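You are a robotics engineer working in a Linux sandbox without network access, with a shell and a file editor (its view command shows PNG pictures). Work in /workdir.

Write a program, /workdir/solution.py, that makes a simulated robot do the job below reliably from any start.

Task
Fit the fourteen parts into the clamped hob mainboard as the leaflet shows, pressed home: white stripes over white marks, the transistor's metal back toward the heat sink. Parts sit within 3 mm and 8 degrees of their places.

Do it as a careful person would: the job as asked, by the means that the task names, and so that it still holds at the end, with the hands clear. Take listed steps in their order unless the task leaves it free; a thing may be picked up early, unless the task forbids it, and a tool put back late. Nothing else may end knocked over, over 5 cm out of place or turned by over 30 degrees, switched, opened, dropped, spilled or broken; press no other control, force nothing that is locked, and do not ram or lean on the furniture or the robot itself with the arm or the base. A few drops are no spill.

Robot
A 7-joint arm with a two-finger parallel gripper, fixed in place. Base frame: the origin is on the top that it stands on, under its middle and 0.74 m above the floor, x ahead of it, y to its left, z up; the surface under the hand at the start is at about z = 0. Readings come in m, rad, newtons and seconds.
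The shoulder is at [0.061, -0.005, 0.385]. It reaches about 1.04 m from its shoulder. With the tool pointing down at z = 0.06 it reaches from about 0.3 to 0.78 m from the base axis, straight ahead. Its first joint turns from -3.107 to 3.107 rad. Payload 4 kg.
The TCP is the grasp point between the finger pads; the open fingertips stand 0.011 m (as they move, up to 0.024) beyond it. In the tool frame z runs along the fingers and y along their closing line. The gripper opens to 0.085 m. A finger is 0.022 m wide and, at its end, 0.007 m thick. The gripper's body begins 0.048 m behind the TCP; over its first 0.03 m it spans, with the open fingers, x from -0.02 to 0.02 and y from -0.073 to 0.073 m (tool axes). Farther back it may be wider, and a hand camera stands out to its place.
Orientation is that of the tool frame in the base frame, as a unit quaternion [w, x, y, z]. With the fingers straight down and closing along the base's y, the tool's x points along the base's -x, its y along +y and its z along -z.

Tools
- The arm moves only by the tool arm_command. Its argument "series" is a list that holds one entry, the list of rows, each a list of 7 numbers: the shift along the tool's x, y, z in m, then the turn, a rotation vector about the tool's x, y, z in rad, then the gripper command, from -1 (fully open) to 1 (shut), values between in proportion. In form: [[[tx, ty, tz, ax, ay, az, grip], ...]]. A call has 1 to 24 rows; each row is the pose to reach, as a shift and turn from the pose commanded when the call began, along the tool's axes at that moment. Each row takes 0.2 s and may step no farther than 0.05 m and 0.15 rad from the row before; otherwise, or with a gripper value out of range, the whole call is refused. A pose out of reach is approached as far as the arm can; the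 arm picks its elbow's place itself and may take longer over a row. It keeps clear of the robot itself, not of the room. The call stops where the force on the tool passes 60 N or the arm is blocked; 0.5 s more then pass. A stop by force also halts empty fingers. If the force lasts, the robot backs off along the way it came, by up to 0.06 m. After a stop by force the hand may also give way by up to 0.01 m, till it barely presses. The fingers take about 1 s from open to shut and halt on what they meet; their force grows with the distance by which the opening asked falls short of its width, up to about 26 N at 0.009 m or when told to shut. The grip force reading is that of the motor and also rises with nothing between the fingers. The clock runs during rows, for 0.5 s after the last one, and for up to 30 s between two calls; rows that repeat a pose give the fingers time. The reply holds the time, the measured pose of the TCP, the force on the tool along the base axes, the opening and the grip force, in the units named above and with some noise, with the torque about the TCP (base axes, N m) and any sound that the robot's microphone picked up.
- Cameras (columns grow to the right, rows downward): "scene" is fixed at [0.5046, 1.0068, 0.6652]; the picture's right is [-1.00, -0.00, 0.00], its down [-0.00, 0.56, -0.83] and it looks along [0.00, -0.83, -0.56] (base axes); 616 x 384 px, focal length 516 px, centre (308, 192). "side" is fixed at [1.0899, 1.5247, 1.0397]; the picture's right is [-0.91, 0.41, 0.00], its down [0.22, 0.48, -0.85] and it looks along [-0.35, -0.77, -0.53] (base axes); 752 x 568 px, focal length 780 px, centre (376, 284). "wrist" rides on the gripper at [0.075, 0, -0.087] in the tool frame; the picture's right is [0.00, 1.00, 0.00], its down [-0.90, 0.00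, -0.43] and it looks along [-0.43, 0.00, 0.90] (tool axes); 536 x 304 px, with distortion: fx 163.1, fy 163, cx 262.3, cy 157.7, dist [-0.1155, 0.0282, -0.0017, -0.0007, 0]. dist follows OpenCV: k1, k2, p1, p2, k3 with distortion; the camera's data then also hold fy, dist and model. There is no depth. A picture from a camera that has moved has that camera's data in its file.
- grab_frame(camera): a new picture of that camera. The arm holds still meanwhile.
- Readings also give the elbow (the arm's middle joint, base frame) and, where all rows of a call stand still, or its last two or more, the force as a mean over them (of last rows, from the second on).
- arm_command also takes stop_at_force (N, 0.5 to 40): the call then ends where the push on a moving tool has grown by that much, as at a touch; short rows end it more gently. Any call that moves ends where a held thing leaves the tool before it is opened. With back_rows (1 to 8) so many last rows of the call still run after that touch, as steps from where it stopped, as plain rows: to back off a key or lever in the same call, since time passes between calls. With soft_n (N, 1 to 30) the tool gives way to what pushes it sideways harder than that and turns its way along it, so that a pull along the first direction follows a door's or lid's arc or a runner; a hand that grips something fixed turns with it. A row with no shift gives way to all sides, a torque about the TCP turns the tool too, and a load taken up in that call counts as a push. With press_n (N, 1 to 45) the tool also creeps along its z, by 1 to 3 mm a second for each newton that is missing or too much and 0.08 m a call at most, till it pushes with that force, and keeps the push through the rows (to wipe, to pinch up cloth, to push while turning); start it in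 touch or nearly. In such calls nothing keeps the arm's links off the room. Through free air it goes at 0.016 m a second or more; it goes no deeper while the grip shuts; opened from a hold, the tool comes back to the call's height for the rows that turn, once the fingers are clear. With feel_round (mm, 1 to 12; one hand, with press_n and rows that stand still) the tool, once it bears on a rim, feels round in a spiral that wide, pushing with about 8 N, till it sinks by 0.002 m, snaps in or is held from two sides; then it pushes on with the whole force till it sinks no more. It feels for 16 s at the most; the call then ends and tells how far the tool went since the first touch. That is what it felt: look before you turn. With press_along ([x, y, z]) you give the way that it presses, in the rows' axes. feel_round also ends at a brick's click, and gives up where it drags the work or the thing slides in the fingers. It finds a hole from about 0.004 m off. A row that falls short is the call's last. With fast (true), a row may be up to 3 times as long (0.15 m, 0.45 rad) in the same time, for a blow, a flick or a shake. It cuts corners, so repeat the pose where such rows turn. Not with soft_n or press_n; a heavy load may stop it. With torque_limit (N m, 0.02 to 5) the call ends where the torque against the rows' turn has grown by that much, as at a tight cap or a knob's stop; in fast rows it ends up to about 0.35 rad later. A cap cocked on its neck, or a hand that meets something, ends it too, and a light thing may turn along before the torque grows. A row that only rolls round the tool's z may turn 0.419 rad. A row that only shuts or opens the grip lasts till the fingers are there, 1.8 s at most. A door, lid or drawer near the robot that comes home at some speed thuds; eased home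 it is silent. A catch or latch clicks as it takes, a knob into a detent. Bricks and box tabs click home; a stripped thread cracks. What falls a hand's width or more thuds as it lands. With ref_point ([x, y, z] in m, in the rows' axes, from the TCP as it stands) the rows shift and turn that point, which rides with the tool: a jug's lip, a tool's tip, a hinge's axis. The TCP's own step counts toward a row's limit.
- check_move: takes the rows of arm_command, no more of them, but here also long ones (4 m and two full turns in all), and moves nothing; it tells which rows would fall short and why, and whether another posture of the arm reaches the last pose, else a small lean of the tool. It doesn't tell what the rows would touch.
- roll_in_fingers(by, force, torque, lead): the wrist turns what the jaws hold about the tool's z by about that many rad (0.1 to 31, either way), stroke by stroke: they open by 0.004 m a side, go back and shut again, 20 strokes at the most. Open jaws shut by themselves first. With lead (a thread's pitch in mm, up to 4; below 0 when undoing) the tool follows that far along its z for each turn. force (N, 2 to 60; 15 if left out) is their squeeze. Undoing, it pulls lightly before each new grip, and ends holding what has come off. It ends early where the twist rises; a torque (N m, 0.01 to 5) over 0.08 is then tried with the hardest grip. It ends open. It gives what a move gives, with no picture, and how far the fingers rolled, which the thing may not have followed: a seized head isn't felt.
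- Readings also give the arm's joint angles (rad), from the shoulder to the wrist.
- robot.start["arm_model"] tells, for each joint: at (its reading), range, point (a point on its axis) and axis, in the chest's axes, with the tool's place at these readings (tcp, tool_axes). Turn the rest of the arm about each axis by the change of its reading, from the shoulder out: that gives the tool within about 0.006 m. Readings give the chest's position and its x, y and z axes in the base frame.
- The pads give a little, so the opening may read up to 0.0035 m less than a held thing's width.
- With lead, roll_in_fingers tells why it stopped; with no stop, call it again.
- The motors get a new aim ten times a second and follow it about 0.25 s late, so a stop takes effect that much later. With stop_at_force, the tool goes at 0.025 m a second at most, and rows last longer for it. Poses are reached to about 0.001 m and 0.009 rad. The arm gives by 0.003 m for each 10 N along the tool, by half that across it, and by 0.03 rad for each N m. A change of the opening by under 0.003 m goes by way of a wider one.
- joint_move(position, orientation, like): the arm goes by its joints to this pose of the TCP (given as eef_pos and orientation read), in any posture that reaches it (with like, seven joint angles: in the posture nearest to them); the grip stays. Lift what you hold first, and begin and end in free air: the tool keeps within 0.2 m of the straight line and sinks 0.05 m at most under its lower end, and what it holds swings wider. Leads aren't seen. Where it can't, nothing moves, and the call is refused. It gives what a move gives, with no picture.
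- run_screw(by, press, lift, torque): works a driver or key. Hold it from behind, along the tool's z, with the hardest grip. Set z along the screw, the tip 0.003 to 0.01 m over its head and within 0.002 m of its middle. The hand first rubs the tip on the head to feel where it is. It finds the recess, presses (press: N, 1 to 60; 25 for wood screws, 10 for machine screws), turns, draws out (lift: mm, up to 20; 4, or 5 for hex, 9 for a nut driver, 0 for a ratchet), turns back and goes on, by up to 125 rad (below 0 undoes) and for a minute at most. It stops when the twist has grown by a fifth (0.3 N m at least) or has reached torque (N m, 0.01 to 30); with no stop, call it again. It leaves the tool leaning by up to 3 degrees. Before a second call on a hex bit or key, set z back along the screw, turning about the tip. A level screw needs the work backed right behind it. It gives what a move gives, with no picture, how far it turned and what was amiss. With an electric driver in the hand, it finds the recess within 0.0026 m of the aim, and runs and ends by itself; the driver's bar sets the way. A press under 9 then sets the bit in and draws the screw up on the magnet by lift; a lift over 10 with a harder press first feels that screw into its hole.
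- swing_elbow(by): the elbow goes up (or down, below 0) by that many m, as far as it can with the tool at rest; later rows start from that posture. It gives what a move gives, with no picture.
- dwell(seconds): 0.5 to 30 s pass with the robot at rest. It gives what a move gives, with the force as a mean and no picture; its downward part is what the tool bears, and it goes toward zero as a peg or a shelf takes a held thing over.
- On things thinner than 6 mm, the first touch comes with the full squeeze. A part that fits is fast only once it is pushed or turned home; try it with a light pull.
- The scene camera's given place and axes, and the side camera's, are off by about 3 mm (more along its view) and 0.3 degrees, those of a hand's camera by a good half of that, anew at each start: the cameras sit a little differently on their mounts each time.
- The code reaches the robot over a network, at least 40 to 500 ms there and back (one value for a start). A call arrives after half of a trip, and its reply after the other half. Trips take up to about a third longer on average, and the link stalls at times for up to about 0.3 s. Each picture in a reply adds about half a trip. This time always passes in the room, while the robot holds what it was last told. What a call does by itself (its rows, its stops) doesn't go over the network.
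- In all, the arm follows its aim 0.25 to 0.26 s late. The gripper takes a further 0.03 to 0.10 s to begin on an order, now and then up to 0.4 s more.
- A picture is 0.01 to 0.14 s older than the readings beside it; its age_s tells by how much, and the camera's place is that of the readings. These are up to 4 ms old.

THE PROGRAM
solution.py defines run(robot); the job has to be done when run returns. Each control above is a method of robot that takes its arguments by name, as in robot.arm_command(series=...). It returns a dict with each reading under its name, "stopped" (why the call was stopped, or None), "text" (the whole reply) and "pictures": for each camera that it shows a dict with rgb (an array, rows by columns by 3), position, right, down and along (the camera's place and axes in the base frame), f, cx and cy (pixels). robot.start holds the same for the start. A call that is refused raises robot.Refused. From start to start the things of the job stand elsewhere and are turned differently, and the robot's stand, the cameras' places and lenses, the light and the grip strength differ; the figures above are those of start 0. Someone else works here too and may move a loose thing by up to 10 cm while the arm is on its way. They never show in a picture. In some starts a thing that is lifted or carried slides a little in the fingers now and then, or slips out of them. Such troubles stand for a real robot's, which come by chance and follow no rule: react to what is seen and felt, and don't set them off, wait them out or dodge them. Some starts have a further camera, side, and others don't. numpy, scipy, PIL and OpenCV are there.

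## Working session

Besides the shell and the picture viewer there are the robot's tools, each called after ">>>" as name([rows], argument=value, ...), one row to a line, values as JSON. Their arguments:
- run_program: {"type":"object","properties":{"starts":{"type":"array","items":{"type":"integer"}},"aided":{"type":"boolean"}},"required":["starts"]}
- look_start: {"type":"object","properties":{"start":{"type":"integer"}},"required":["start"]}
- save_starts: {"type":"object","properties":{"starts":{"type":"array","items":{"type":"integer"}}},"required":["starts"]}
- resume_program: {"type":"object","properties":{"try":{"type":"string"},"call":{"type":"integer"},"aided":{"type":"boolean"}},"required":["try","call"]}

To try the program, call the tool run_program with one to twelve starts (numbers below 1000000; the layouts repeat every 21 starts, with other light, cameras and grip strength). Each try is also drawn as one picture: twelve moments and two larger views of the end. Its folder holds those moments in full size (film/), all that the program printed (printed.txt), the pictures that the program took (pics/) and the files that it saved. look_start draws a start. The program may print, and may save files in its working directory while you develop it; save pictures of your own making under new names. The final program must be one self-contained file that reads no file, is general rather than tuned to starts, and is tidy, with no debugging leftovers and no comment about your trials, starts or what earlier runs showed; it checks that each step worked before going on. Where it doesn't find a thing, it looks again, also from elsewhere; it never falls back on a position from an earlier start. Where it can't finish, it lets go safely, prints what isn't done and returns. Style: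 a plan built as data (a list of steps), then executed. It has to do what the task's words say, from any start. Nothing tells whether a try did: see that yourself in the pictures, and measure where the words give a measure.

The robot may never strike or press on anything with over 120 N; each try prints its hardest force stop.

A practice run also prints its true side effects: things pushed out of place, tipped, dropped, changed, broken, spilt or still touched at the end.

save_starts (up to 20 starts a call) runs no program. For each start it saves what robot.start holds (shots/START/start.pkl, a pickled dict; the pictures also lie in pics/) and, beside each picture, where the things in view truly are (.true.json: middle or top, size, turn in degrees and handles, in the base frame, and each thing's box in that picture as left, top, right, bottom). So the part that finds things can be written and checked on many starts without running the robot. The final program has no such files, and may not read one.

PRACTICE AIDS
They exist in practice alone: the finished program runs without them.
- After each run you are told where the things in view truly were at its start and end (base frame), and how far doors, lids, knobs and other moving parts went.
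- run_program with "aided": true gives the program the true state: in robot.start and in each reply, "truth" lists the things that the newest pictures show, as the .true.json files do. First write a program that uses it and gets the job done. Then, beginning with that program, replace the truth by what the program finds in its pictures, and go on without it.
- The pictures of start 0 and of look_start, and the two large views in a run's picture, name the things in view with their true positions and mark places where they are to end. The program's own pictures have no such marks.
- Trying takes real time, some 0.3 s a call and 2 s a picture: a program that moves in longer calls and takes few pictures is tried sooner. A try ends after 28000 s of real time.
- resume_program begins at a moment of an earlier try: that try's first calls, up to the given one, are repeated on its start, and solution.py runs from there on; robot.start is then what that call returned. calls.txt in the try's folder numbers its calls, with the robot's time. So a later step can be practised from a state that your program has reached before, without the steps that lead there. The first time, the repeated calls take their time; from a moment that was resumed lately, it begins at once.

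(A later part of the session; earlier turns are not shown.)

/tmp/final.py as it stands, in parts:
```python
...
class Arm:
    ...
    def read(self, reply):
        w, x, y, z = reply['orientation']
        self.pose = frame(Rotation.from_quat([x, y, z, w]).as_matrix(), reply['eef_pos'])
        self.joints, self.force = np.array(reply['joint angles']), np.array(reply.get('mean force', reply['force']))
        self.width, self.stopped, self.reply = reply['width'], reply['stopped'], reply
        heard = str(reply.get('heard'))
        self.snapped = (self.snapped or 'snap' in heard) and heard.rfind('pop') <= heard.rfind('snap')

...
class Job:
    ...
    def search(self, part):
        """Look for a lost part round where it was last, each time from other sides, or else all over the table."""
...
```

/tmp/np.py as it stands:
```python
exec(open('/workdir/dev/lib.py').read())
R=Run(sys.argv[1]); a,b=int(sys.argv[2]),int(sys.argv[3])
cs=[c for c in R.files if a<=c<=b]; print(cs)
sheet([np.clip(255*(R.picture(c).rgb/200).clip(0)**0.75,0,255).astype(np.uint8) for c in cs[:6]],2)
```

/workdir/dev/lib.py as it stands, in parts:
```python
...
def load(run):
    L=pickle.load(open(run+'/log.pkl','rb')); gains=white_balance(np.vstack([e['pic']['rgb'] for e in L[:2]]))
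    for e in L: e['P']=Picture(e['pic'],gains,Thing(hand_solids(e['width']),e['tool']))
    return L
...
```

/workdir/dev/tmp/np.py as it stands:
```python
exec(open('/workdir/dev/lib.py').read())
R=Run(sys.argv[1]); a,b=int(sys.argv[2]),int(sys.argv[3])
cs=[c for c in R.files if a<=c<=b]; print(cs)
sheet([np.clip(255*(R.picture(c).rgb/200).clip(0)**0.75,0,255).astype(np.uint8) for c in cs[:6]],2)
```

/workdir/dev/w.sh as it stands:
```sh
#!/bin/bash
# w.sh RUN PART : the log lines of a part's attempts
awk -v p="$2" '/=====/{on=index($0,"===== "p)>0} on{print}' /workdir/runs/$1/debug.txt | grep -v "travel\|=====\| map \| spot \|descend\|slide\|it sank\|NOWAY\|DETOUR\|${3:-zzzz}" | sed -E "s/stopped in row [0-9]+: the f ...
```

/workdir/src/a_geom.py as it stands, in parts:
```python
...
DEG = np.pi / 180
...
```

```bash
cd /workdir && cat src/g_travel.py src/d_world.py
```

```text
# ---------------------------------------------------------------- travelling and looking

PATH_STEP = 0.015


def with_margins(path):
    """The poses of a path, each with the room that it should have: little at the ends, and more on the way."""
    return [(T, min(0.035, 0.009 + 0.4 * PATH_STEP * min(i, len(path) - 1 - i))) for i, T in enumerate(path)]


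def envelope(offsets):
    """These offsets of a path's poses, with their peaks made broad and their slopes gentle."""
    apart = np.abs(np.subtract.outer(*[np.arange(len(offsets))] * 2))
    return (np.array(offsets) - PATH_STEP * np.maximum(apart - 2, 0)).max(1)


def sweep(arm, goal, joints, calm):
    """Tool poses from the arm's aim to the goal, turning as the joints would on the way there.

    In a calm sweep the tool stands upright and at an easy reach for most of the way."""
    kinematics = arm.kinematics
    start, end = kinematics.bearing(arm.aim), kinematics.bearing(goal)

    def attitude(share):
        T = kinematics.forward(arm.joints + share * (joints - arm.joints))[0]
        return turn(-kinematics.bearing(T)[0] * Z) @ T[:3, :3]

    first, last = (turn_vector(attitude(share).T @ turn(-bearing[0] * Z) @ T[:3, :3])
                   for share, bearing, T in ((0, start, arm.aim), (1, end, goal)))
    length, path = max(gap(arm.aim, goal)[0], 0.2 * np.abs(joints - arm.joints).max()) + 0.3 * calm, []
    for share in np.linspace(0, 1, 3 + int(length / PATH_STEP)):
        bearing = start + share * (end - start)
        T = kinematics.pose(bearing)
        T[:3, :3] = turn(bearing[0] * Z) @ attitude(share) @ turn(first + share * (last - first))
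        bearing, weight = kinematics.bearing(T), calm * min(1, 4 * share, 4 - 4 * share)
        bearing[1] += weight * (np.clip(bearing[1], 0.38, 0.62) - bearing[1])
        bearing[3:5] *= 1 - weight
        path.append(kinematics.pose(bearing))
    return path


def route(path, obstacles, points, low=False):
    """The rows that rise from the path's start, and those that lead on along it, with these points of the tool clear.

    A low route goes round tall things instead of over them."""
    start, goal = path[0], path[-1]
    if low:
        offsets = envelope([obstacles.way_round(T, points, margin / 2 + MM) for T, margin in with_margins(path)])
        path = [shifted(T, offset * obstacles.front) for T, offset in zip(path, offsets)]
        path = line(path[0], start, PATH_STEP)[::-1] * int(offsets[0] > 0) + path + line(path[-1], goal, PATH_STEP) * int(offsets[-1] > 0)
    heights = envelope([obstacles.above(T, points, margin)[2, 3] for T, margin in with_margins(path)])
    path = [shifted(T, Z * (height - T[2, 3])) for T, height in zip(path, heights)]
    rising = line(start, path[0], 0.02) + [path[0]] if path[0][2, 3] > start[2, 3] + MM else []
    poses = [path[0]]
    for T, ahead in zip(path[1:], path[2:] + [None]):
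        if ahead is None or len(line(poses[-1], ahead, 0.04)) > 1:
            poses += line(poses[-1], T, 0.04)
    if path[-1][2, 3] > goal[2, 3] + MM:
        poses += [path[-1]] * 2 + line(path[-1], goal, 0.012)
    return rising, poses[1:] + [goal] * 2


def detour(arm, goal, joints, obstacles, points):
    """A pose above the arm's aim, and postures that lead by the joints from there to above the goal."""
    kinematics = arm.kinematics
    for lifts in sorted(lattice(*[(0, 0.04, 0.09, 0.16, 0.26)] * 2), key=sum):
        tops = [obstacles.above(shifted(T, lift * Z), points, 0.03) for T, lift in zip((arm.aim, goal), lifts)]
        first, last = (kinematics.track(posture, line(T, top) * int(top[2, 3] > T[2, 3]))
                       for posture, T, top in zip((arm.joints, joints), (arm.aim, goal), tops))
        if first is not None and last is not None:
            postures = np.linspace(first, last, 4 * int(np.ceil(np.abs(last - first).max() / 0.8 + 0.01)) + 1)
            if all(obstacles.clearance(apply(kinematics.forward(posture)[0], points), 0.03, 2) > 0.022 for posture in postures[1:]):
                return tops[0], postures[4::4]
    return None


def travel(arm, goal, obstacles, opening=None, load=(), onward=()):
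    """Take the tool to the goal clear of the obstacles, setting the opening on the way; tells whether it is there."""
    kinematics = arm.kinematics
    openings = [arm.width] if opening is None else np.linspace(arm.width, opening, 4)
    points = np.vstack([HAND, *map(finger_points, openings), np.reshape(load, (-1, 3))])
    grip = arm.grip if opening is None else grip_for(opening)

    def sound(joints, poses):
        reached = kinematics.track(joints, [*poses, *onward])
        return reached is not None and abs(reached[4]) < 2.4 and abs(reached[2]) < 1.2 and kinematics.margin(reached) > 0.07

    def postures():
        found = [item for item in kinematics.postures(goal) if sound(item[1], [goal])]
        return [joints for _, joints in sorted(found, key=lambda item: np.linalg.norm(item[1] - arm.joints) - 6 * item[0])]

    def take(rising, poses):
        return arm.follow(rising + poses, [arm.grip] * len(rising) + [grip] * len(poses))

    for low, calm, joints in itertools.product((True, False) if len(load) else (False,), (0, 0.6, 1), postures()[:3]):
        rising, poses = route(sweep(arm, goal, joints, calm), obstacles, points, low)
        if max(T[2, 3] for T in poses) < max(arm.aim[2, 3], goal[2, 3], 0.2) + 0.2 and sound(arm.joints, rising + poses):
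            debug('travel', calm, len(poses), low, len(load) > 0, round(max(T[2, 3] for T in poses), 3), arm.joints.round(2), joints.round(2))
            if take(rising, poses):
                return arm.rest()
            debug('SHORT', arm.joints.round(2), arm.stopped)
            if arm.stopped:
                return False
            break
    for joints in postures():
        if plan := detour(arm, goal, joints, obstacles, points):
            debug('DETOUR', len(plan[1]), plan[0][2, 3].round(2), arm.joints.round(2), joints.round(2))
            arm.move(plan[0], step=0.03)
            if all(arm.jump(kinematics.forward(posture)[0], posture) for posture in plan[1]):
                if take(*route(sweep(arm, goal, joints, 0), obstacles, points)):
                    return arm.rest()
            if arm.stopped:
                return False
    debug('NOWAY', len(postures()))
    return False


def viewpoint(arm, camera, target, direction, radius, distances, obstacles):
    """A tool pose from which the hand camera sees this ball from about that direction, as close as may be."""
    options = []
    ways = [unit(turn(swerve * Z) @ direction + steeper * Z)
            for swerve in (0, 0.5, -0.5) for steeper in (0, 0.6, 2)]
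    if direction[2] > 0.95:
        ways = [direction] + [unit(Z + lean * turn(angle * Z) @ X) for angle in np.arange(8) * np.pi / 4 for lean in (0.3, 0.7)]
    for yaw, pitch in lattice(np.arange(16) * np.pi / 8, np.array([-15, 0, 18, 34]) * DEG):
        R = turn(yaw * Z) @ turn(pitch * Y) @ DOWNWARD
        effort = 0.12 * gap(frame(R), arm.aim)[1]
        for way in ways:
            x, y, z = -way @ R @ camera[:3, :3]
            for distance in distances:
                extent = np.arctan(radius / distance)
                if z > 0.5 and abs(np.arctan(x / z)) < min(0.67, 1 - extent) and extent - 0.8 < np.arctan(y / z) < 0.1 - extent:
                    cost = np.log(distance) + 1.2 * np.arccos(min(way @ direction, 1)) + effort + 0.2 * abs(x / z)
                    options.append((cost, R, target + distance * way))
    sight = np.linspace(0.25, 1, 12)[:, None]
    for _, R, eye in sorted(options, key=lambda option: option[0]):
        T = frame(R, eye - R @ camera[:3, 3])
        if arm.kinematics.ease(T) > 0.15 and obstacles.shortfall(T, [LOOK_OPENING], 0.014, 0.018) <= 0 \
                and obstacles.distances(target + sight * (eye - target) + 0.004 * Z).min(initial=1) > -0.002:
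            return T
    return None


# ---------------------------------------------------------------- keeping clear, and choosing grips

PAD = 22 * MM
HAND = np.vstack([box_skin((-20, -38, -100), (20, 38, -48), 13), tube_skin(39, (-100, -120, -140)),
                  tube_skin(48, np.arange(-160, -350, -30)), box_skin((-56, -19, -124), (-33, 19, -83), 13),
                  box_skin((40, -46, -173), (83, 46, -144), 23),
                  [(x, y, z) for x, z in ((62, -93), (74, -88), (86, -83), (98, -107), (74, -118), (50, -110))
                   for y in (-14, 0, 14)]]) * MM
FINGER = np.vstack([lattice(np.linspace(-11, 11, 7), (0, 3.3, 6.7), (0, -4, -9, -16, -26, -37)),
                    lattice((-7.5, 0, 7.5), (10, 13.7), (-6.5, -12, -18, -25, -32)),
                    [(x, y, z) for x in (-17, -6, 6, 17) for y, z in ((8, -39), (17, -39), (24, -43), (31, -48),
                                                                     (36, -56), (36, -70), (36, -85))]]) * MM


def finger_points(width):
    points = FINGER + [0, width / 2, fingertip(width)]
    return np.vstack([points, points * [1, -1, 1]])


class Obstacles:
    """The table and a set of boxes, each given as its pose and half size."""

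    def __init__(self, boxes):
        self.table, self.front = 0.0, 0 * X
        self.back = np.array([inverse(T) for T, _ in boxes]).reshape(-1, 4, 4)
        self.half = np.array([half for _, half in boxes]).reshape(-1, 3)
        self.tall = self.half[:, 2] > 0.1

    def distances(self, points, which=slice(None)):
        back = self.back[which]
        over = np.abs(points @ back[:, :3, :3].transpose(0, 2, 1) + back[:, None, :3, 3]) - self.half[which, None]
        return np.sqrt((np.maximum(over, 0) ** 2).sum(-1)) + np.minimum(over.max(-1), 0)

    def clearance(self, points, enough=0.03, tall_factor=1):
        """How far these points are from everything; the distances from tall things count so many times."""
        middle = (points.min(0) + points.max(0)) / 2
        near = self.distances(middle[None])[:, 0] < np.linalg.norm(points.max(0) - middle) + enough
        distances = self.distances(points, near).min(1) * np.where(self.tall[near], tall_factor, 1)
        return min(enough, points[:, 2].min() - self.table, distances.min(initial=1))

    def shortfall(self, T, widths, fingers, body):
        """By how much the hand at T lacks these clearances at these openings; at most zero if it is clear."""
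        lack = fingers - self.clearance(apply(T, np.vstack([finger_points(w) for w in widths])), fingers + 0.01)
        return max(lack, body - self.clearance(apply(T, HAND), body + 0.01))

    def above(self, T, points, margin):
        """The pose raised until these points of the tool have this much room."""
        while T[2, 3] < 0.5 and (lack := margin - self.clearance(apply(T, points), margin + 0.01, 2)) > 0:
            T = shifted(T, Z * max(lack, 2 * MM))
        return T

    def way_round(self, T, points, margin):
        """How far the pose must go toward the table's front for these points to have this much room by tall things."""
        offset, points = 0.0, apply(T, points)
        while offset < 0.3 and (lack := margin - self.distances(points + offset * self.front, self.tall).min()) > 0:
            offset += max(lack, 2 * MM)
        return offset


@dataclass
class Grip:
    """The tool's pose in the part's frame."""
    hand: np.ndarray
    width: float
    hold: float


def contact_patch(part, axis):
    """Points of the part's middle section that pads closing along this axis would bear on, and the width there."""
    x, y, z = (np.linspace(-s / 2, s / 2, int(s / (1.3 * MM)) + 2) for s in part.size)
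    strip = np.linspace(-0.7, 0.7, 2) * MM
    if part.shape == 'can' and abs(axis[2]) < 0.5:
        return part.middle + lattice(strip, z) @ np.stack([np.cross(Z, axis), Z]), part.size[0]
    if part.shape == 'rod':
        return part.middle + lattice(strip, x) @ np.stack([np.cross(X, axis), X]), part.size[1]
    along = np.argmax(np.abs(axis))
    points = lattice(*[[0] if i == along else values for i, values in enumerate((x, y, z))])
    if part.shape == 'ring' and along == 0:
        points = lattice([0], y, (part.size[2] - part.size[0]) / 2 + np.linspace(-2, 2, 4) * MM)
    if part.shape == 'box' and along == 0:
        points = points[points[:, 2] + part.middle[2] < part.flank + 0.2 * MM]
    if along == 2:
        return part.middle - Z * PIN / 2 + points, part.size[2] + PIN
    return part.middle + points, part.size[along]


def closing_axes(part, pose):
    """Directions in the part's frame along which the fingers may close, as it lies."""
    up = pose[2, :3]
    if part.shape == 'rod':
        return [unit(np.cross(X, up))]
    if part.shape == 'can' and abs(up[2]) < 0.95:
        return [unit(np.cross(Z, up))] + [Z] * int(abs(up[2]) < 0.3)
    if part.shape == 'can':
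        return [turn(angle * Z) @ X for angle in np.arange(0, 180, 30) * DEG]
    return [axis for axis in (X, Y, Z) if abs(axis @ up) < 0.62]


def best_grip(part, axes, places, least):
    """The firmest grip with these tool axes that is clear at each place (pose, obstacles, play, clearance)."""
    patch, width = contact_patch(part, axes[:, 1])
    flat, across = (patch - part.middle) @ axes[:, [0, 2]], (patch[0] - part.middle) @ axes[:, 1]
    step = 1.0 * MM
    span = np.abs(flat[:, 0]).max() + 8 * MM
    tips = lattice(np.arange(-int(span / step), int(span / step) + 1) * step,
                   np.arange(flat[:, 1].min() + 2 * MM, min(flat[:, 1].max() + 6 * MM, flat[:, 1].min() + 0.03), step))
    inside = np.minimum(PAD / 2 - np.abs(flat[:, 0] - tips[:, :1]), tips[:, 1:] - flat[:, 1])
    cover = np.clip(inside / (2 * MM), 0, 1)
    weight = cover.sum(1) + 1e-9
    centre = cover @ flat / weight[:, None]
    spread = np.sqrt(np.maximum(cover @ (flat ** 2).sum(1) / weight - (centre ** 2).sum(1), 0))
    lever = np.linalg.norm((centre @ axes[:, [0, 2]].T)[:, :2], axis=1)
    hold = 5 * np.tanh(spread / (5 * MM)) - 0.12 * lever / MM - 0.03 * np.abs(centre[:, 0] - tips[:, 0]) / MM
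    hold -= 0.02 * (tips[:, 1] - flat[:, 1].min()) / MM
    hold[spread < least] = -np.inf
    while np.isfinite(hold.max()):
        i = np.argmax(hold)
        hand = frame(axes, part.middle + axes @ [tips[i, 0], across, tips[i, 1] - fingertip(width)])
        for pose, obstacles, play, clear in places:
            lack = obstacles.shortfall(pose @ hand, (width, min(width + 2 * play, STROKE)), clear, clear + 4 * MM)
            if lack > 0:
                hold[np.linalg.norm(tips - tips[i], axis=1) < max(lack, step / 2)] = -np.inf
                break
        else:
            return Grip(hand, width, hold[i])
    return None


def tool_axes(part, pose, tilts):
    """Tool axes in the part's frame for each way to close on it, with the fingers tilted by these angles."""
    for axis in closing_axes(part, pose):
        down = unit(axis * (axis @ pose[2, :3]) - pose[2, :3])
        for y, tilt in itertools.product((axis, -axis), tilts):
            z = turn(tilt * DEG * y) @ down
            yield np.stack([np.cross(y, z), y, z], 1), tilt
```

```bash
cd /workdir && dev/w.sh 023_start72 "blue can" "hover\|NO VIEW" | head -30; echo; dev/w.sh 023_start74 "heat sink" "hover\|NO VIEW" | head -24
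```

```text
#893 inspect 3 (0.53,0.59,0.045,False,at [210.5,108.8,7.4] up [-0.18,-0.98,0] yaw 63,ERR [0.4,0.8,0.4] dyaw -3 tilt 89/90)
#893 move set_down 8.2 3.9 0.015 0.004 [[1,-0.2,0],[0.2,0.9,-0.3]] at [15,-135,7.4] up [-0.18,-0.98,0] yaw 124
#901 shut 0.014 0.015 [-0.893 -0.707 0.489] [-0.1 0.03 0.05]
#905 down [-0.258 -0.001 0.1 ] [-0.4 0.1 -0.1] touch
#914 inspect 3 (0.54,0.62,0.024,False,at [15.3,-134.3,7.4] up [-0.13,-0.99,0] yaw 120,ERR [0.7,-0.2,0.4] dyaw -4 tilt 89/90)
#921 inspect 5 (0.58,0.65,0.064,False,at [15.4,-134.1,7.5] up [-0.08,-1,0] yaw 120,ERR [0.8,-0.4,0.5] dyaw -4 tilt 89/90)
#921 move plug_in 8.8 2.3 0.015 0.004 [[1,-0.1,0],[0.1,0.6,-0.8]] at [36,-42,32.6] up [0,0,1] yaw 0
#929 shut 0.015 0.015 [ 1.020 -0.585 -0.699] [-0.26 -0.06 -0.05]
#935 inhand [-0.3 11.1 0.7] dyaw -4 tilt 29 toolz [ 0. 0.6 -0.8] match 0.050
#938 touch [-0.8 1.1 3.3] True
#942 pressed [-0.1 -1.6 -5.9] [ 1.1 -1.2 8. ] -0.04 False
#963 inhand [-0.8 14.8 6.8] dyaw -4 tilt 60 toolz [-0. 0.7 -0.8] match 0.099
#966 BUMPED [ 1.1 5.2 14. ] 0.366 0.242 0.045
#973 !! the arm finds no way there 
#984 !! it is not to be seen 
#996 !! it is not to be seen 
#1005 !! it is not to be seen 
#1049 errors []
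#1049 SURVEY 2277.7 11 [] 107
#1058 inspect 3 (0.54,0.61,0.089,False,at [9.4,-138.9,7.4] up [0.25,-0.97,0] yaw 116,ERR [-0.6,0.3,0.4] dyaw -4 tilt 89/90)
#1058 move plug_in 6.4 1.0 0.015 0.004 [[-1,-0.2,0],[-0.2,0.7,-0.7]] at [36,-42,32.6] up [0,0,1] yaw 0
#1066 shut 0.014 0.015 [0.772 0.107 0.784] [-0.16 0.15 0. ]
#1071 inhand [-1.1 -0. -0.4] dyaw 14 tilt 3 toolz [ 0. -0.7 -0.7] match 0.328
#1074 touch [0.7 0.7 6.2] True
#1077 pressed [1.1 0.3 5.4] [-0.3 1.9 7.9] -0.16 False
#1096 top touch [0.5 0.6 5.6] True 0
#1097 top press 10 [2.2 0. 0.7] [ 0.87 -1.61 6.72] True

#60 inspect fuse 3 (0.36,0.45,0.566,False,at [5.3,-14.6,23.2] up [0,0,1] yaw -72,ERR [0.1,0.1,0.2] dyaw -3 tilt 0/0)
#60 move fuse set_down 10.7 4.1 0.006 0.004 [[0,-1,0],[0,0,-1]] at [-45,-135,3.2] up [0,0,1] yaw -59
#70 shut 0.006 0.006 [0.184 0.143 1.581] [ 0.09 -0.1 0.16]
#74 down [ 0.562 0.884 -0.2 ] [-0.2 0.7 -0.6] touch
#83 inspect 3 (0.46,0.68,0.292,False,at [-220.3,-127,14] up [0,1,0] yaw 1,ERR [1.4,0,0] dyaw 0 tilt 89/90)
#83 move plug_in 8.5 3.8 0.08 0.004 [[-1,0,0],[0,-0.6,-0.8]] at [-56,42,36] up [0,0,1] yaw 180
#90 shut 0.079 0.08 [ 0.296 0.297 -0.067] [ 0.11 -0.02 0.37]
#95 inhand [-0.1 21.3 0.6] dyaw 0 tilt 3 toolz [ 0. 0.6 -0.8] match -0.039
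#98 touch [-0.3 0.1 5.3] True
#102 pressed [ 0.4 -5.3 -2.4] [ 2.1 -0.5 7.8] -0.07 False
#127 inhand [ 0.6 25. 5.6] dyaw 0 tilt 17 toolz [ 0. 0.6 -0.8] match -0.377
#131 BUMPED [-3.1 -3. 19.7] 0.193 0.542 0.037
#138 !! the arm finds no way there 
#148 !! it is not to be seen 
#161 !! it is not to be seen 
#170 !! it is not to be seen 
#227 errors [(grey capacitor,ERR [2.2,-7.3,-5.5] dyaw 1)]
#227 SURVEY 515.3 11 [] 106
#234 inspect 3 (0.47,0.7,0.288,False,at [-219.2,-127.8,14] up [0,1,0] yaw 1,ERR [1.6,-0.1,0] dyaw 0 tilt 89/90)
#234 move plug_in 8.1 3.8 0.08 0.004 [[1,0,0],[0,-0.7,-0.7]] at [-56,42,36] up [0,0,1] yaw 180
#242 shut 0.079 0.08 [ 0.369 -0.111 -0.389] [-0.1 -0.16 0.05]
#246 inhand [-0.3 -2.1 -2.3] dyaw 0 tilt 1 toolz [-0. -0.7 -0.7] match 0.103
#249 touch [ 0.3 -0.3 8.4] True
#251 firm [0.1 2.8 2.8] 
```

```bash
cd /workdir && cat src/f_sight.py; grep -h "inhand" runs/02[123]*/debug.txt | python3 -c "
import sys,re,numpy as np
rows=[]
for l in sys.stdin:
    m=re.search(r'inhand (.*?) \[(.*?)\] dyaw (\S+) tilt (\S+).*match (\S+)',l)
    if m and m[5]!='None': rows.append((m[1],np.linalg.norm(list(map(float,m[2].split()))),int(m[3]),float(m[4]),float(m[5])))
for n in sorted({r[0] for r in rows}):
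    g=[r[4] for r in rows if r[0]==n and r[1]<3]
    print(n,len(g),np.percentile(g,[0,10,50]).round(2),[(round(float(r[1])),round(r[4],2)) for r in rows if r[0]==n and r[1]>=3])
"
```

```text
# ---------------------------------------------------------------- finding a part's pose in pictures

FLAT, LEANING, PERCHED = range(3)  # a part lies on a level, touches one, or rests on other things


def backdrop(colours, paints):
    """The likeness of these colours to the paints that are expected there or close by; pink and green blur to grey."""
    def near(paint, reach):
        return cv2.dilate(np.uint8(paints == paint), np.ones((reach, reach)))

    unknown = np.maximum(likeness(colours, 'white'), 8)
    likely = near('pink', 6) * near('table', 6) * np.maximum(likeness(colours, 'metal'), likeness(colours, 'grey'))
    for paint in np.unique(paints):
        likely = np.maximum(likely, near(paint, 4) * (unknown if paint in ('any', 'mirror', 'print', 'smooth') else likeness(colours, paint)))
    return likely + 2 * STRAY


class View:
    """What one picture says about a part near a place: for each of its paints, how much each pixel speaks for it."""

    def __init__(self, picture, part, place, others):
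        self.picture, self.part, self.eye = picture, part, picture.pose[:3, 3]
        ball = picture.project(place + (part.radius + 15 * MM) * 0.85 * lattice(*[(-1, 0, 1)] * 3))
        self.low = np.maximum(ball[ball[:, 0] > -100].min(0).astype(int), 0)
        high = ball.max(0).astype(int)
        self.window = np.s_[self.low[1]:high[1], self.low[0]:high[0]]
        self.depth, paints = picture.render(others, self.window)
        colours = picture.rgb[self.window]
        behind = backdrop(colours, paints)
        self.purity, self.strange = purities(colours, behind), 1 / (1 + (behind / 1.5) ** 2)
        level = np.log(colours + 25)
        glint = cv2.morphologyEx(level.min(-1), cv2.MORPH_TOPHAT, cv2.getStructuringElement(cv2.MORPH_ELLIPSE, (7, 7)))
        glint = np.tanh((glint - 0.1) / 0.2)
        slope = np.sqrt(sum((np.gradient(level, axis=axis) ** 2).mean(-1) for axis in (0, 1)))
        edge = np.log(0.3 + slope / 0.06)
        sheen = np.maximum(contrast(likeness(colours, 'metal') + likeness(colours, 'sheen'), behind), 0)
        marks = {'pin': 5 * glint, 'ridge': 3 * glint, 'edge': edge, 'print': 1 + edge, 'any': 0 * edge,
                 'sheen': sheen, 'smooth': sheen - np.maximum(edge, 0)}
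        if 'mirror' in part.paints:
            bright, dark = likeness(colours, 'metal') + likeness(colours, 'white'), likeness(colours, 'black')
            marks.update(mirror=np.maximum(contrast(bright, behind + 2 * dark), 0), black=contrast(dark, behind + 0.02 * bright))
        layers = [marks[paint] if paint in marks else contrast(likeness(colours, paint), behind) for paint in part.paints]
        self.height = len(colours) + 2
        self.evidence = np.vstack([np.pad(layer, ((0, 2), (0, 0))) for layer in layers]).astype(np.float32)

    def shown(self, pose, surface):
        """The patches of the part's surface that it doesn't hide itself; upright metal has the table's sheen."""
        eye = apply(inverse(pose), self.eye).astype(np.float32)
        points, areas, paints = surface
        facing = np.flatnonzero(((eye - points) * areas).sum(1) > -0.1 * np.linalg.norm(eye) * np.linalg.norm(areas, axis=1))
        rays = points[facing] + 0.03 * MM * areas[facing] / np.linalg.norm(areas[facing], axis=1, keepdims=True) - eye
        hits = self.part.cast(eye, rays).min(0)
        keep = facing[(hits > 0.999) | ((rays * areas[facing]).sum(1) > 0)]
        if 'smooth' in self.part.paints:
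            upright = areas @ pose[2, :3] < 0.3 * np.linalg.norm(areas, axis=1)
            paints = np.where(upright & (paints == self.part.paints.index('metal')), self.part.paints.index('sheen'), paints)
        return points[keep].T, areas[keep].T, paints[keep]

    def tally(self, poses, shown):
        """For each pose and patch: the evidence at its pixel, and how many pixels it covers in plain sight."""
        points, areas, paints = shown
        local = (inverse(self.picture.pose) @ poses).astype(np.float32)
        x, y, z = np.moveaxis(local[:, :3, :3] @ points + local[:, :3, 3:], 1, 0)
        eyes = -np.einsum('kij,ki->kj', local[:, :3, :3], local[:, :3, 3])
        distance = np.sqrt(x * x + y * y + z * z)
        cover = np.maximum(eyes @ areas - (points * areas).sum(0), 0) / distance ** 3 * self.picture.focal[0] ** 2
        columns, rows = (np.float32(value - low) for value, low in zip(self.picture.pixels(x, y, z), self.low))
        cover *= cv2.remap(self.depth, columns, rows, cv2.INTER_NEAREST) > distance - 2 * MM
        return cv2.remap(self.evidence, columns, rows + np.float32(paints * self.height), cv2.INTER_LINEAR), cover

    def agreement(self, pose):
        """The pixels that bear out the part at this pose, and those that it would cover or leave unexplained round it."""
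        depth, paints = self.picture.render([Thing(self.part.solids, pose)], self.window)
        covered = depth < self.depth
        core = covered & np.isin(paints, list(PAINTS))
        scale = self.picture.focal[0] / np.linalg.norm(self.eye - apply(pose, self.part.middle))
        away = cv2.distanceTransform(np.uint8(~covered), cv2.DIST_L2, 3)
        borne = sum(self.purity[paint][core & (paints == paint)].sum() for paint in np.unique(paints[core]))
        shine = self.purity['metal'][covered & (paints == 'mirror')].sum()
        return borne + shine, shine + core.sum() + self.strange[(away > 1.5) & (away < 1.5 + 7 * MM * scale)].sum() + 15


def views_of(part, place, pictures, others, count):
    """Views from those pictures that show the place best."""
    def blur(picture):
        pixel = picture.project(place)
        if not (12 < pixel[0] < picture.rgb.shape[1] - 12 and 12 < pixel[1] < picture.rgb.shape[0] - 12):
            return np.inf
        x, y = pixel.astype(int)
        distance = np.linalg.norm(picture.pose[:3, 3] - place)
        depth = picture.render(others, np.s_[y - 4:y + 5:2, x - 4:x + 5:2])[0]
        return distance / picture.focal[0] if (depth > distance - 0.012).mean() > 0.5 else np.inf

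    ranked = sorted(((blur(picture), i) for i, picture in enumerate(pictures)))
    return [View(pictures[i], part, place, others) for size, i in ranked[:count] if size < min(3 * ranked[0][0], 4 * MM)]


def resting(part, turns, places, level):
    """The part turned in these ways, with its middle at these places, or over them with its lowest point on a level."""
    poses = np.tile(np.eye(4), (len(turns), 1, 1))
    poses[:, :3, :3], poses[:, :3, 3] = turns, places - turns @ part.middle
    if level is not None:
        poses[:, 2, 3] = level - (turns[:, 2] @ part.hull.T).min(1)
    return poses


def climb(part, pose, views, surface, free, strides):
    """Improve the pose as far as it is free; gives its score and the pose."""
    def scores(steps):
        spins, rolls = (Rotation.from_rotvec(way / part.radius).as_matrix() for way in (steps[:, 3:6], steps[:, 6:] * 3 * Z))
        poses = resting(part, spins @ pose[:3, :3] @ rolls, apply(pose, part.middle) + steps[:, :3], level)
        return poses, sum(np.einsum('kn,kn->k', *view.tally(poses, patches)) for view, patches in zip(views, shown))

    level = None if free == PERCHED else apply(pose, part.hull)[:, 2].min()
    for number, stride in enumerate(strides):
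        if number % 4 == 0 or number == len(strides) - 1:
            shown = [view.shown(pose, surface) for view in views]
        ways = [0, 1, 5] + ([], [3, 4], [2, 3, 4])[free] + [6] * bool(part.shape == 'can' and abs(pose[2, 2]) < 0.9)
        axes = np.eye(7)[ways] * stride * MM
        _, (here, *around) = scores(np.vstack([0 * axes[:1], axes, -axes]))
        ahead, back = np.reshape(around, (2, -1))
        best = np.clip((ahead - back) / 2 / np.maximum(2 * here - ahead - back, np.abs(ahead - back).max() / 3 + 1e-6), -1.5, 1.5)
        poses, values = scores(np.outer((0, 0.5, 1, 2), best @ axes))
        pose = poses[values.argmax()]
    return values.max(), pose


def difference(part, A, B):
    """The angle between two poses, but for turns that leave the part as it was."""
    if part.shape == 'rod':
        return np.arccos(min(abs(A[:3, 0] @ B[:3, 0]), 1))
    relative = A[:3, :3].T @ B[:3, :3]
    return min(np.arccos(np.clip((np.trace(turn(angle * DEG * Z) @ relative) - 1) / 2, -1, 1)) for angle in part.turns)


def lean_of(part, pose):
    """By how much the pose is off the nearest way of lying on a level surface."""
    up = pose[2, :3]
    if part.shape == 'rod':
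        return np.arcsin(min(abs(up[0]), 1))
    if part.shape == 'can':
        return min(abs(np.arccos(np.clip(up[2], -1, 1)) - np.arccos(rest[2])) for rest in part.rests)
    return np.arccos(min(1, max(turn(angle * DEG * Z) @ rest @ up for rest in part.rests for angle in part.turns)))


def distinct(part, found, count, angle=25 * DEG):
    """The best of these (score, pose, free) that differ from one another."""
    kept = []
    for item in sorted(found, key=lambda item: -item[0]):
        if len(kept) < count and all(difference(part, item[1], other[1]) > angle or item[2] != other[2] for other in kept):
            kept.append(item)
    return kept


def seeds(part, place, levels, frees):
    """Ways in which the part may rest near the place, as (pose, free)."""
    found = []
    for level, up in itertools.product([*levels] + [None] * (PERCHED in frees), part.rests):
        span = 180 if part.shape == 'rod' or abs(up[2]) > 0.99 and 180 in part.turns else 360
        turns = np.array([turn(yaw * DEG * Z) @ swing(up, Z) for yaw in range(0, span, 30)])
        found += [(pose, PERCHED if level is None else FLAT) for pose in resting(part, turns, place, level)]
        if up[2] > 0.99 and level and abs(level - FOAM_TOP) < MM and len(part.pins):
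            found += [(pose, FLAT) for pose in resting(part, turns, place, level - PIN)]
    turns = Rotation.random(150, random_state=0).as_matrix()
    return found + [(pose, free) for free in frees for pose in resting(part, turns, place, min(levels) if free == LEANING else None)]


def fit_of(pose, views):
    """From 0 to about 0.7: how well the part at this pose accounts for what the views show."""
    borne, claimed = np.sum([view.agreement(pose) for view in views], 0)
    return borne / claimed


@dataclass
class Estimate:
    pose: np.ndarray
    fit: float
    match: float
    lead: float
    leaning: bool

    @property
    def merit(self):
        return self.fit * (self.match + 0.3)


def estimate(part, place, views, levels, obstacles, thorough=True):
    """The pose that explains the views best, the share of it that matches, and its lead over other poses."""
    def room(pose):
        return obstacles.distances(apply(pose, part.skin[part.skin[:, 2] >= 0])).min(initial=1) / MM

    def improve(items, surface, strides, count):
        better = []
        for _, pose, free in items:
            score, pose = climb(part, pose, views, surface, free, strides)
            doubt = 0.02 * max(-room(pose) - 2.5, 0) + free * (0.04 + min(0.03 * max(room(pose) - 2, 0), 0.15))
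            doubt += 0.15 * (pose[2, 2] < -0.9 and part.thin)
            over = apply(pose, part.hull)[:, 2].min() - levels
            unlike_flat = lean_of(part, pose) > 6 * DEG or np.abs(over).min() > 2.5 * MM
            if free == FLAT or unlike_flat and over.max() > -2 * MM:
                better.append((score - doubt * abs(score), pose, free))
        return distinct(part, better, count)

    crowded = obstacles.distances(place[None]).min() < part.radius + 8 * MM
    frees = [LEANING] * bool(crowded and thorough) + [PERCHED] * bool(crowded and part.handled)
    starts = [(*climb(part, pose, views[:3], part.coarse, FLAT, (3,)), free) for pose, free in seeds(part, place, levels, frees)]
    found = [item for free, count in enumerate((30, 14, 14) if thorough else (8, 0, 6))
             for item in distinct(part, [item for item in starts if item[2] == free], count, 15 * DEG)]
    found += [(0, part.pose, free) for free in frees if thorough and part.pose is not None]
    found = improve(found, part.coarse, (3, 2, 2, 1), 12 + 6 * (PERCHED in frees) if thorough else 2)
    hops = [(0, pose @ frame(at=X * way * part.size[0] / 12), free) for _, pose, free in found[:2] for way in (-1, 1)]
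    found = improve(found + hops * ('ridge' in part.paints), part.fine, (1.5, 1, 1, 0.5, 0.5), 6)
    if thorough:
        freed = [(0, pose, other) for _, pose, free in found[:2] for other in {LEANING, *frees} if other > free]
        found = improve(found + freed, part.fine, (1, 1, 0.7, 0.5, 0.3, 0.3), 8)
    if not found:
        return None
    score, pose, free = found[0]
    cover = sum(view.tally(pose[None], view.shown(pose, part.fine))[1].sum() for view in views)
    rival = max([other[0] for other in found if difference(part, pose, other[1]) > 25 * DEG], default=0)
    return Estimate(pose, fit_of(pose, views) / max(-room(pose) / 5, 1), score / (cover + 1), (score - rival) / (cover + 1), free != FLAT)
black capacitor 25 [0.7  0.74 0.86] [(5, 0.52), (9, 0.69), (5, 0.78)]
blue can 31 [-0.54 -0.27  0.27] [(11, 0.05), (16, 0.1)]
buzzer 32 [-0.53 -0.08  0.47] []
control card 5 [0.22 0.23 0.3 ] []
grey capacitor 37 [-0.54 -0.33  0.72] [(6, -0.08), (6, -0.05), (6, 0.77), (7, 0.76), (8, 0.82), (8, 0.82), (6, -0.39), (7, -0.34), (5, 0.72)]
heat sink 13 [0.16 0.2  0.5 ] [(21, -0.04), (26, -0.38), (3, 0.1)]
purple can 34 [-0.59 -0.23  0.27] []
rectifier 26 [0.25 0.37 0.53] []
relay 35 [-0.31  0.15  0.81] [(3, 0.17), (4, 0.23), (4, 0.2), (3, 0.86)]
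ring choke 26 [-0.11 -0.02  0.04] [(5, 0.02)]
transformer 6 [0.05 0.09 0.16] []
transistor 34 [0.03 0.07 0.18] []
yellow capacitor 34 [-0.31 -0.11  0.4 ] []
```

```bash
cd /workdir && cat > /tmp/fo.py <<'E'
import sys
exec(open('/workdir/dev/lib.py').read())
for run in sorted(glob.glob('/workdir/runs/%s*'%sys.argv[1])):
    L,N=pickle.load(open(run+'/log.pkl','rb'))
    ts=[t for n,k,r in L[:80] for t in r.get('truth',[]) if 'pink' in t['name']]
    out=[]
    for n in [n for n in N if n['kind']=='survey']:
        for f in n['foams']:
            t=min(ts,key=lambda t:np.linalg.norm(f[:2,3]-t['centre'][:2]))
            out.append((((f[:3,3]-t['centre'])@n['board'][:3,:3]*1000)[:2].round().tolist(),round((np.arctan2(f[1,0],f[0,0])/DEG-t['yaw']+90)%180-90)))
    print(run[-11:],out)
E
python3 /tmp/fo.py 02[23]; dev/w.sh 023_start79 relay "hover\|NO VIEW" | head -40
```

```text
022_start43 [([1.0, -1.0], 0), ([-0.0, -0.0], 1)]
022_start44 [([1.0, -0.0], 0), ([0.0, 1.0], 1)]
022_start45 [([1.0, -1.0], 0), ([-1.0, 0.0], 0)]
022_start47 [([-1.0, -2.0], 0), ([0.0, -2.0], 0), ([0.0, -3.0], 0), ([2.0, -2.0], 0), ([1.0, 0.0], 0), ([2.0, -1.0], 0), ([1.0, -1.0], 0), ([2.0, 1.0], 0), ([1.0, -2.0], 0), ([4.0, -1.0], 0)]
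022_start48 [([0.0, 1.0], 1), ([-2.0, 1.0], -1)]
022_start50 [([1.0, -1.0], 0), ([-1.0, 0.0], 0)]
022_start53 [([0.0, -1.0], 0), ([-2.0, -0.0], 0)]
022_start54 [([-1.0, -1.0], 0), ([-1.0, -0.0], 0), ([1.0, -1.0], 0), ([1.0, 0.0], 0)]
022_start55 [([1.0, -2.0], 0), ([-1.0, -0.0], 0)]
022_start56 [([2.0, -1.0], -1), ([-1.0, 0.0], 1)]
022_start60 [([0.0, -0.0], -1), ([-2.0, 0.0], 0)]
022_start61 [([0.0, -2.0], 1), ([-3.0, -1.0], -1)]
023_start63 [([1.0, -1.0], 0), ([0.0, 1.0], -1), ([1.0, -1.0], 0), ([0.0, 1.0], -1), ([0.0, -1.0], 0), ([-1.0, 0.0], -1)]
023_start66 [([2.0, -1.0], 0), ([0.0, 1.0], 0)]
023_start67 [([2.0, 1.0], 1), ([-2.0, 1.0], 0)]
023_start68 [([0.0, -0.0], 0), ([1.0, 0.0], 0)]
023_start72 [([-1.0, 0.0], 0), ([-2.0, -1.0], 1), ([1.0, 0.0], 0), ([-0.0, -1.0], 1)]
023_start73 [([-0.0, -0.0], -1), ([-2.0, -1.0], -1), ([-0.0, -0.0], -1), ([-1.0, 1.0], -1), ([-0.0, -0.0], -1), ([-3.0, -0.0], -1), ([-0.0, -0.0], -1), ([-2.0, 0.0], -1)]
023_start74 [([1.0, -1.0], 0), ([-3.0, 0.0], 0), ([1.0, 0.0], 0), ([-1.0, -0.0], 0)]
023_start78 [([1.0, -1.0], 0), ([0.0, -0.0], 0)]
023_start79 [([-2.0, -1.0], -1), ([1.0, -0.0], 1), ([2.0, -0.0], -1), ([2.0, -2.0], -1)]
023_start80 [([1.0, -2.0], 0), ([0.0, -1.0], 1)]
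023_start83 [([0.0, 0.0], -1), ([-1.0, -1.0], 0)]
#515 inspect 3 (0.48,0.68,0.012,False,at [330.6,62.7,8] up [0,1,0] yaw -93,ERR [-0.6,-0.3,0] dyaw -1 tilt 89/90)
#515 move set_down 6.6 3.3 0.019 0.004 [[1,0,0],[0,-0.9,-0.5]] at [-45,-165,8] up [0,1,0] yaw -134
#520 early [ 0.276 -0.581 8.984] [0.1 1. 0.5]
#521 !! the fingers met something 
#531 inspect 3 (0.51,0.76,0.005,False,at [330.2,62.9,8] up [0,1,0] yaw -93,ERR [-0.2,-0.1,0] dyaw -1 tilt 89/90)
#534 inspect 4 (0.49,0.7,0.008,False,at [330.2,62.8,8] up [0,1,0] yaw -93,ERR [-0.2,-0.1,0] dyaw -1 tilt 89/90)
#534 move set_down 6.5 3.3 0.019 0.004 [[-1,0,0],[0,-0.9,-0.5]] at [-15,-165,8] up [0,1,0] yaw -104
#540 early [-1.431 0.159 5.984] [0.1 0.1 0.9]
#541 !! the fingers met something 
#552 inspect 3 (0.51,0.78,0.009,False,at [330.3,62.6,8] up [0,1,0] yaw -93,ERR [-0.4,0,0] dyaw -1 tilt 89/90)
#552 nudge at [330.3,62.6,8] up [0,1,0] yaw -93 [ 21.213 -21.213 0. ] 0.012
#557 nudged [-20.1 0.8 1.1] [-0.2 -1. 0.8]
#568 inspect 3 (0.43,0.78,0.068,False,at [339.1,54.3,8] up [0,1,0] yaw -91,ERR [-0.5,-0.4,0] dyaw -1 tilt 89/90)
#568 move set_down 4.0 3.2 0.022 0.004 [[0,0,-1],[0.3,-1,0]] at [-45,-165,8] up [0,1,0] yaw -14
#574 early [ 0.797 -0.068 5.768] [-0.5 -0.6 0.7]
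#575 !! the fingers met something 
#583 inspect 3 (0.45,0.75,0.049,False,at [339,54.2,8] up [0,1,0] yaw -91,ERR [-0.5,-0.2,0] dyaw -2 tilt 89/90)
#583 move set_down 3.5 2.4 0.022 0.004 [[0,0,1],[0.5,-0.9,0]] at [-15,-165,8] up [0,1,0] yaw -44
#589 early [ 0.294 -0.605 5.981] [-1.4 -0.2 0.8]
#590 !! the fingers met something 
#597 REGROUP
#599 NO TRAVEL [ 0.135 -0.192 0. ] [0. 0. 1.]
#635 errors []
#635 SURVEY 1321.5 11 [] 80
#647 inspect 3 (0.58,0.84,0.055,False,at [338.4,54.3,8] up [0,1,0] yaw -91,ERR [0,0.1,0] dyaw -1 tilt 89/90)
#647 nudge at [338.4,54.3,8] up [0,1,0] yaw -91 [ 21.213 -21.213 0. ] 0.015
#655 nudged [-29.5 -0.5 1.1] [ 1.1 -1.5 2.9]
#667 inspect 3 (0.57,0.92,0.02,False,at [340.4,50,8] up [0,1,0] yaw -92,ERR [0.6,-0.3,0] dyaw -1 tilt 89/90)
#667 move set_down 3.3 3.2 0.019 0.004 [[-1,0,0],[0,-0.7,-0.7]] at [-15,-165,8] up [0,1,0] yaw -44
#676 shut 0.019 0.019 [ 0.067 -0.006 -0.25 ] [-0.88 0.43 3.13]
#681 down [ 1.041 -0.268 0.2 ] [-0.1 -1.2 0.2] touch
#691 inspect 3 (0.66,0.79,0.044,False,at [-14.2,-163,8] up [0,1,0] yaw -47,ERR [0.3,-1,0] dyaw -2 tilt 89/90)
#691 move plug_in 9.2 3.0 0.019 0.004 [[-1,0,0],[0,-0.6,-0.8]] at [4,-42,28] up [0,0,1] yaw 180
#698 shut 0.019 0.019 [ 0.327 0.188 -0.574] [-0.18 -0.17 0.47]
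#702 inhand [-0.3 0. 0.4] dyaw 0 tilt 1 toolz [ 0. 0.6 -0.8] match 0.862
#705 touch [ 0. -1.1 6.3] True
#707 firm [-0.8 -0.7 -0.5] 
```

```bash
cd /workdir && python3 - <<'E'
import pickle,numpy as np
L,N=pickle.load(open('runs/023_start79/log.pkl','rb'))
for c in (519,520,539,540,573,574,589,675):
    n,k,r=L[c-1]
    print(c,n,len(k.get('series',[[]])[0]),k.get('stop_at_force'),r['text'].split('time:')[0][:260].replace('\n',' '),r['eef_pos'],r['force'],r['wrist_torque'],r['joint angles'],r['width'])
E
python3 /tmp/np.py 023_start79 560 573
```

```text
519 arm_command 2 3  [0.2137, -0.1331, 0.047] [0.0, -0.3, 0.5] [0.03, 0.02, 0.02] [0.457, 1.168, 0.792, 2.428, -1.223, 0.377, -1.066] 0.0267
520 arm_command 6 3  [0.2139, -0.1337, 0.0367] [0.1, 1.0, 0.5] [-0.02, -0.02, 0.0] [0.431, 1.187, 0.75, 2.417, -1.276, 0.349, -1.035] 0.0267
539 arm_command 2 3  [0.2129, -0.1343, 0.0484] [-0.1, 0.0, 0.1] [0.01, 0.04, -0.03] [0.175, 1.011, 0.391, 2.426, 0.398, 0.12, 0.422] 0.0269
540 arm_command 6 3  [0.2119, -0.1333, 0.0342] [0.1, 0.1, 0.9] [0.0, 0.01, -0.01] [0.18, 1.063, 0.387, 2.417, 0.389, 0.08, 0.41] 0.0269
573 arm_command 2 3  [0.1981, -0.1455, 0.0478] [0.1, 0.3, -0.2] [0.03, 0.0, -0.01] [-0.752, 0.86, 0.086, 2.405, -0.436, 0.154, 0.449] 0.0298
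574 arm_command 4 3  [0.1983, -0.1447, 0.0393] [-0.5, -0.6, 0.7] [-0.01, -0.02, 0.03] [-0.764, 0.89, 0.066, 2.403, -0.44, 0.122, 0.449] 0.0298
589 arm_command 4 3  [0.1984, -0.1458, 0.0397] [-1.4, -0.2, 0.8] [-0.01, -0.01, -0.02] [-1.199, 1.075, -0.522, 2.131, 0.712, 0.712, 2.416] 0.0301
675 arm_command 2 3  [0.2011, -0.1275, 0.027] [-1.9, -0.1, 2.8] [0.07, 0.06, -0.03] [0.307, 1.178, 0.335, 2.285, 0.372, 0.332, 0.272] 0.0273
[561, 565, 568, 572]
```

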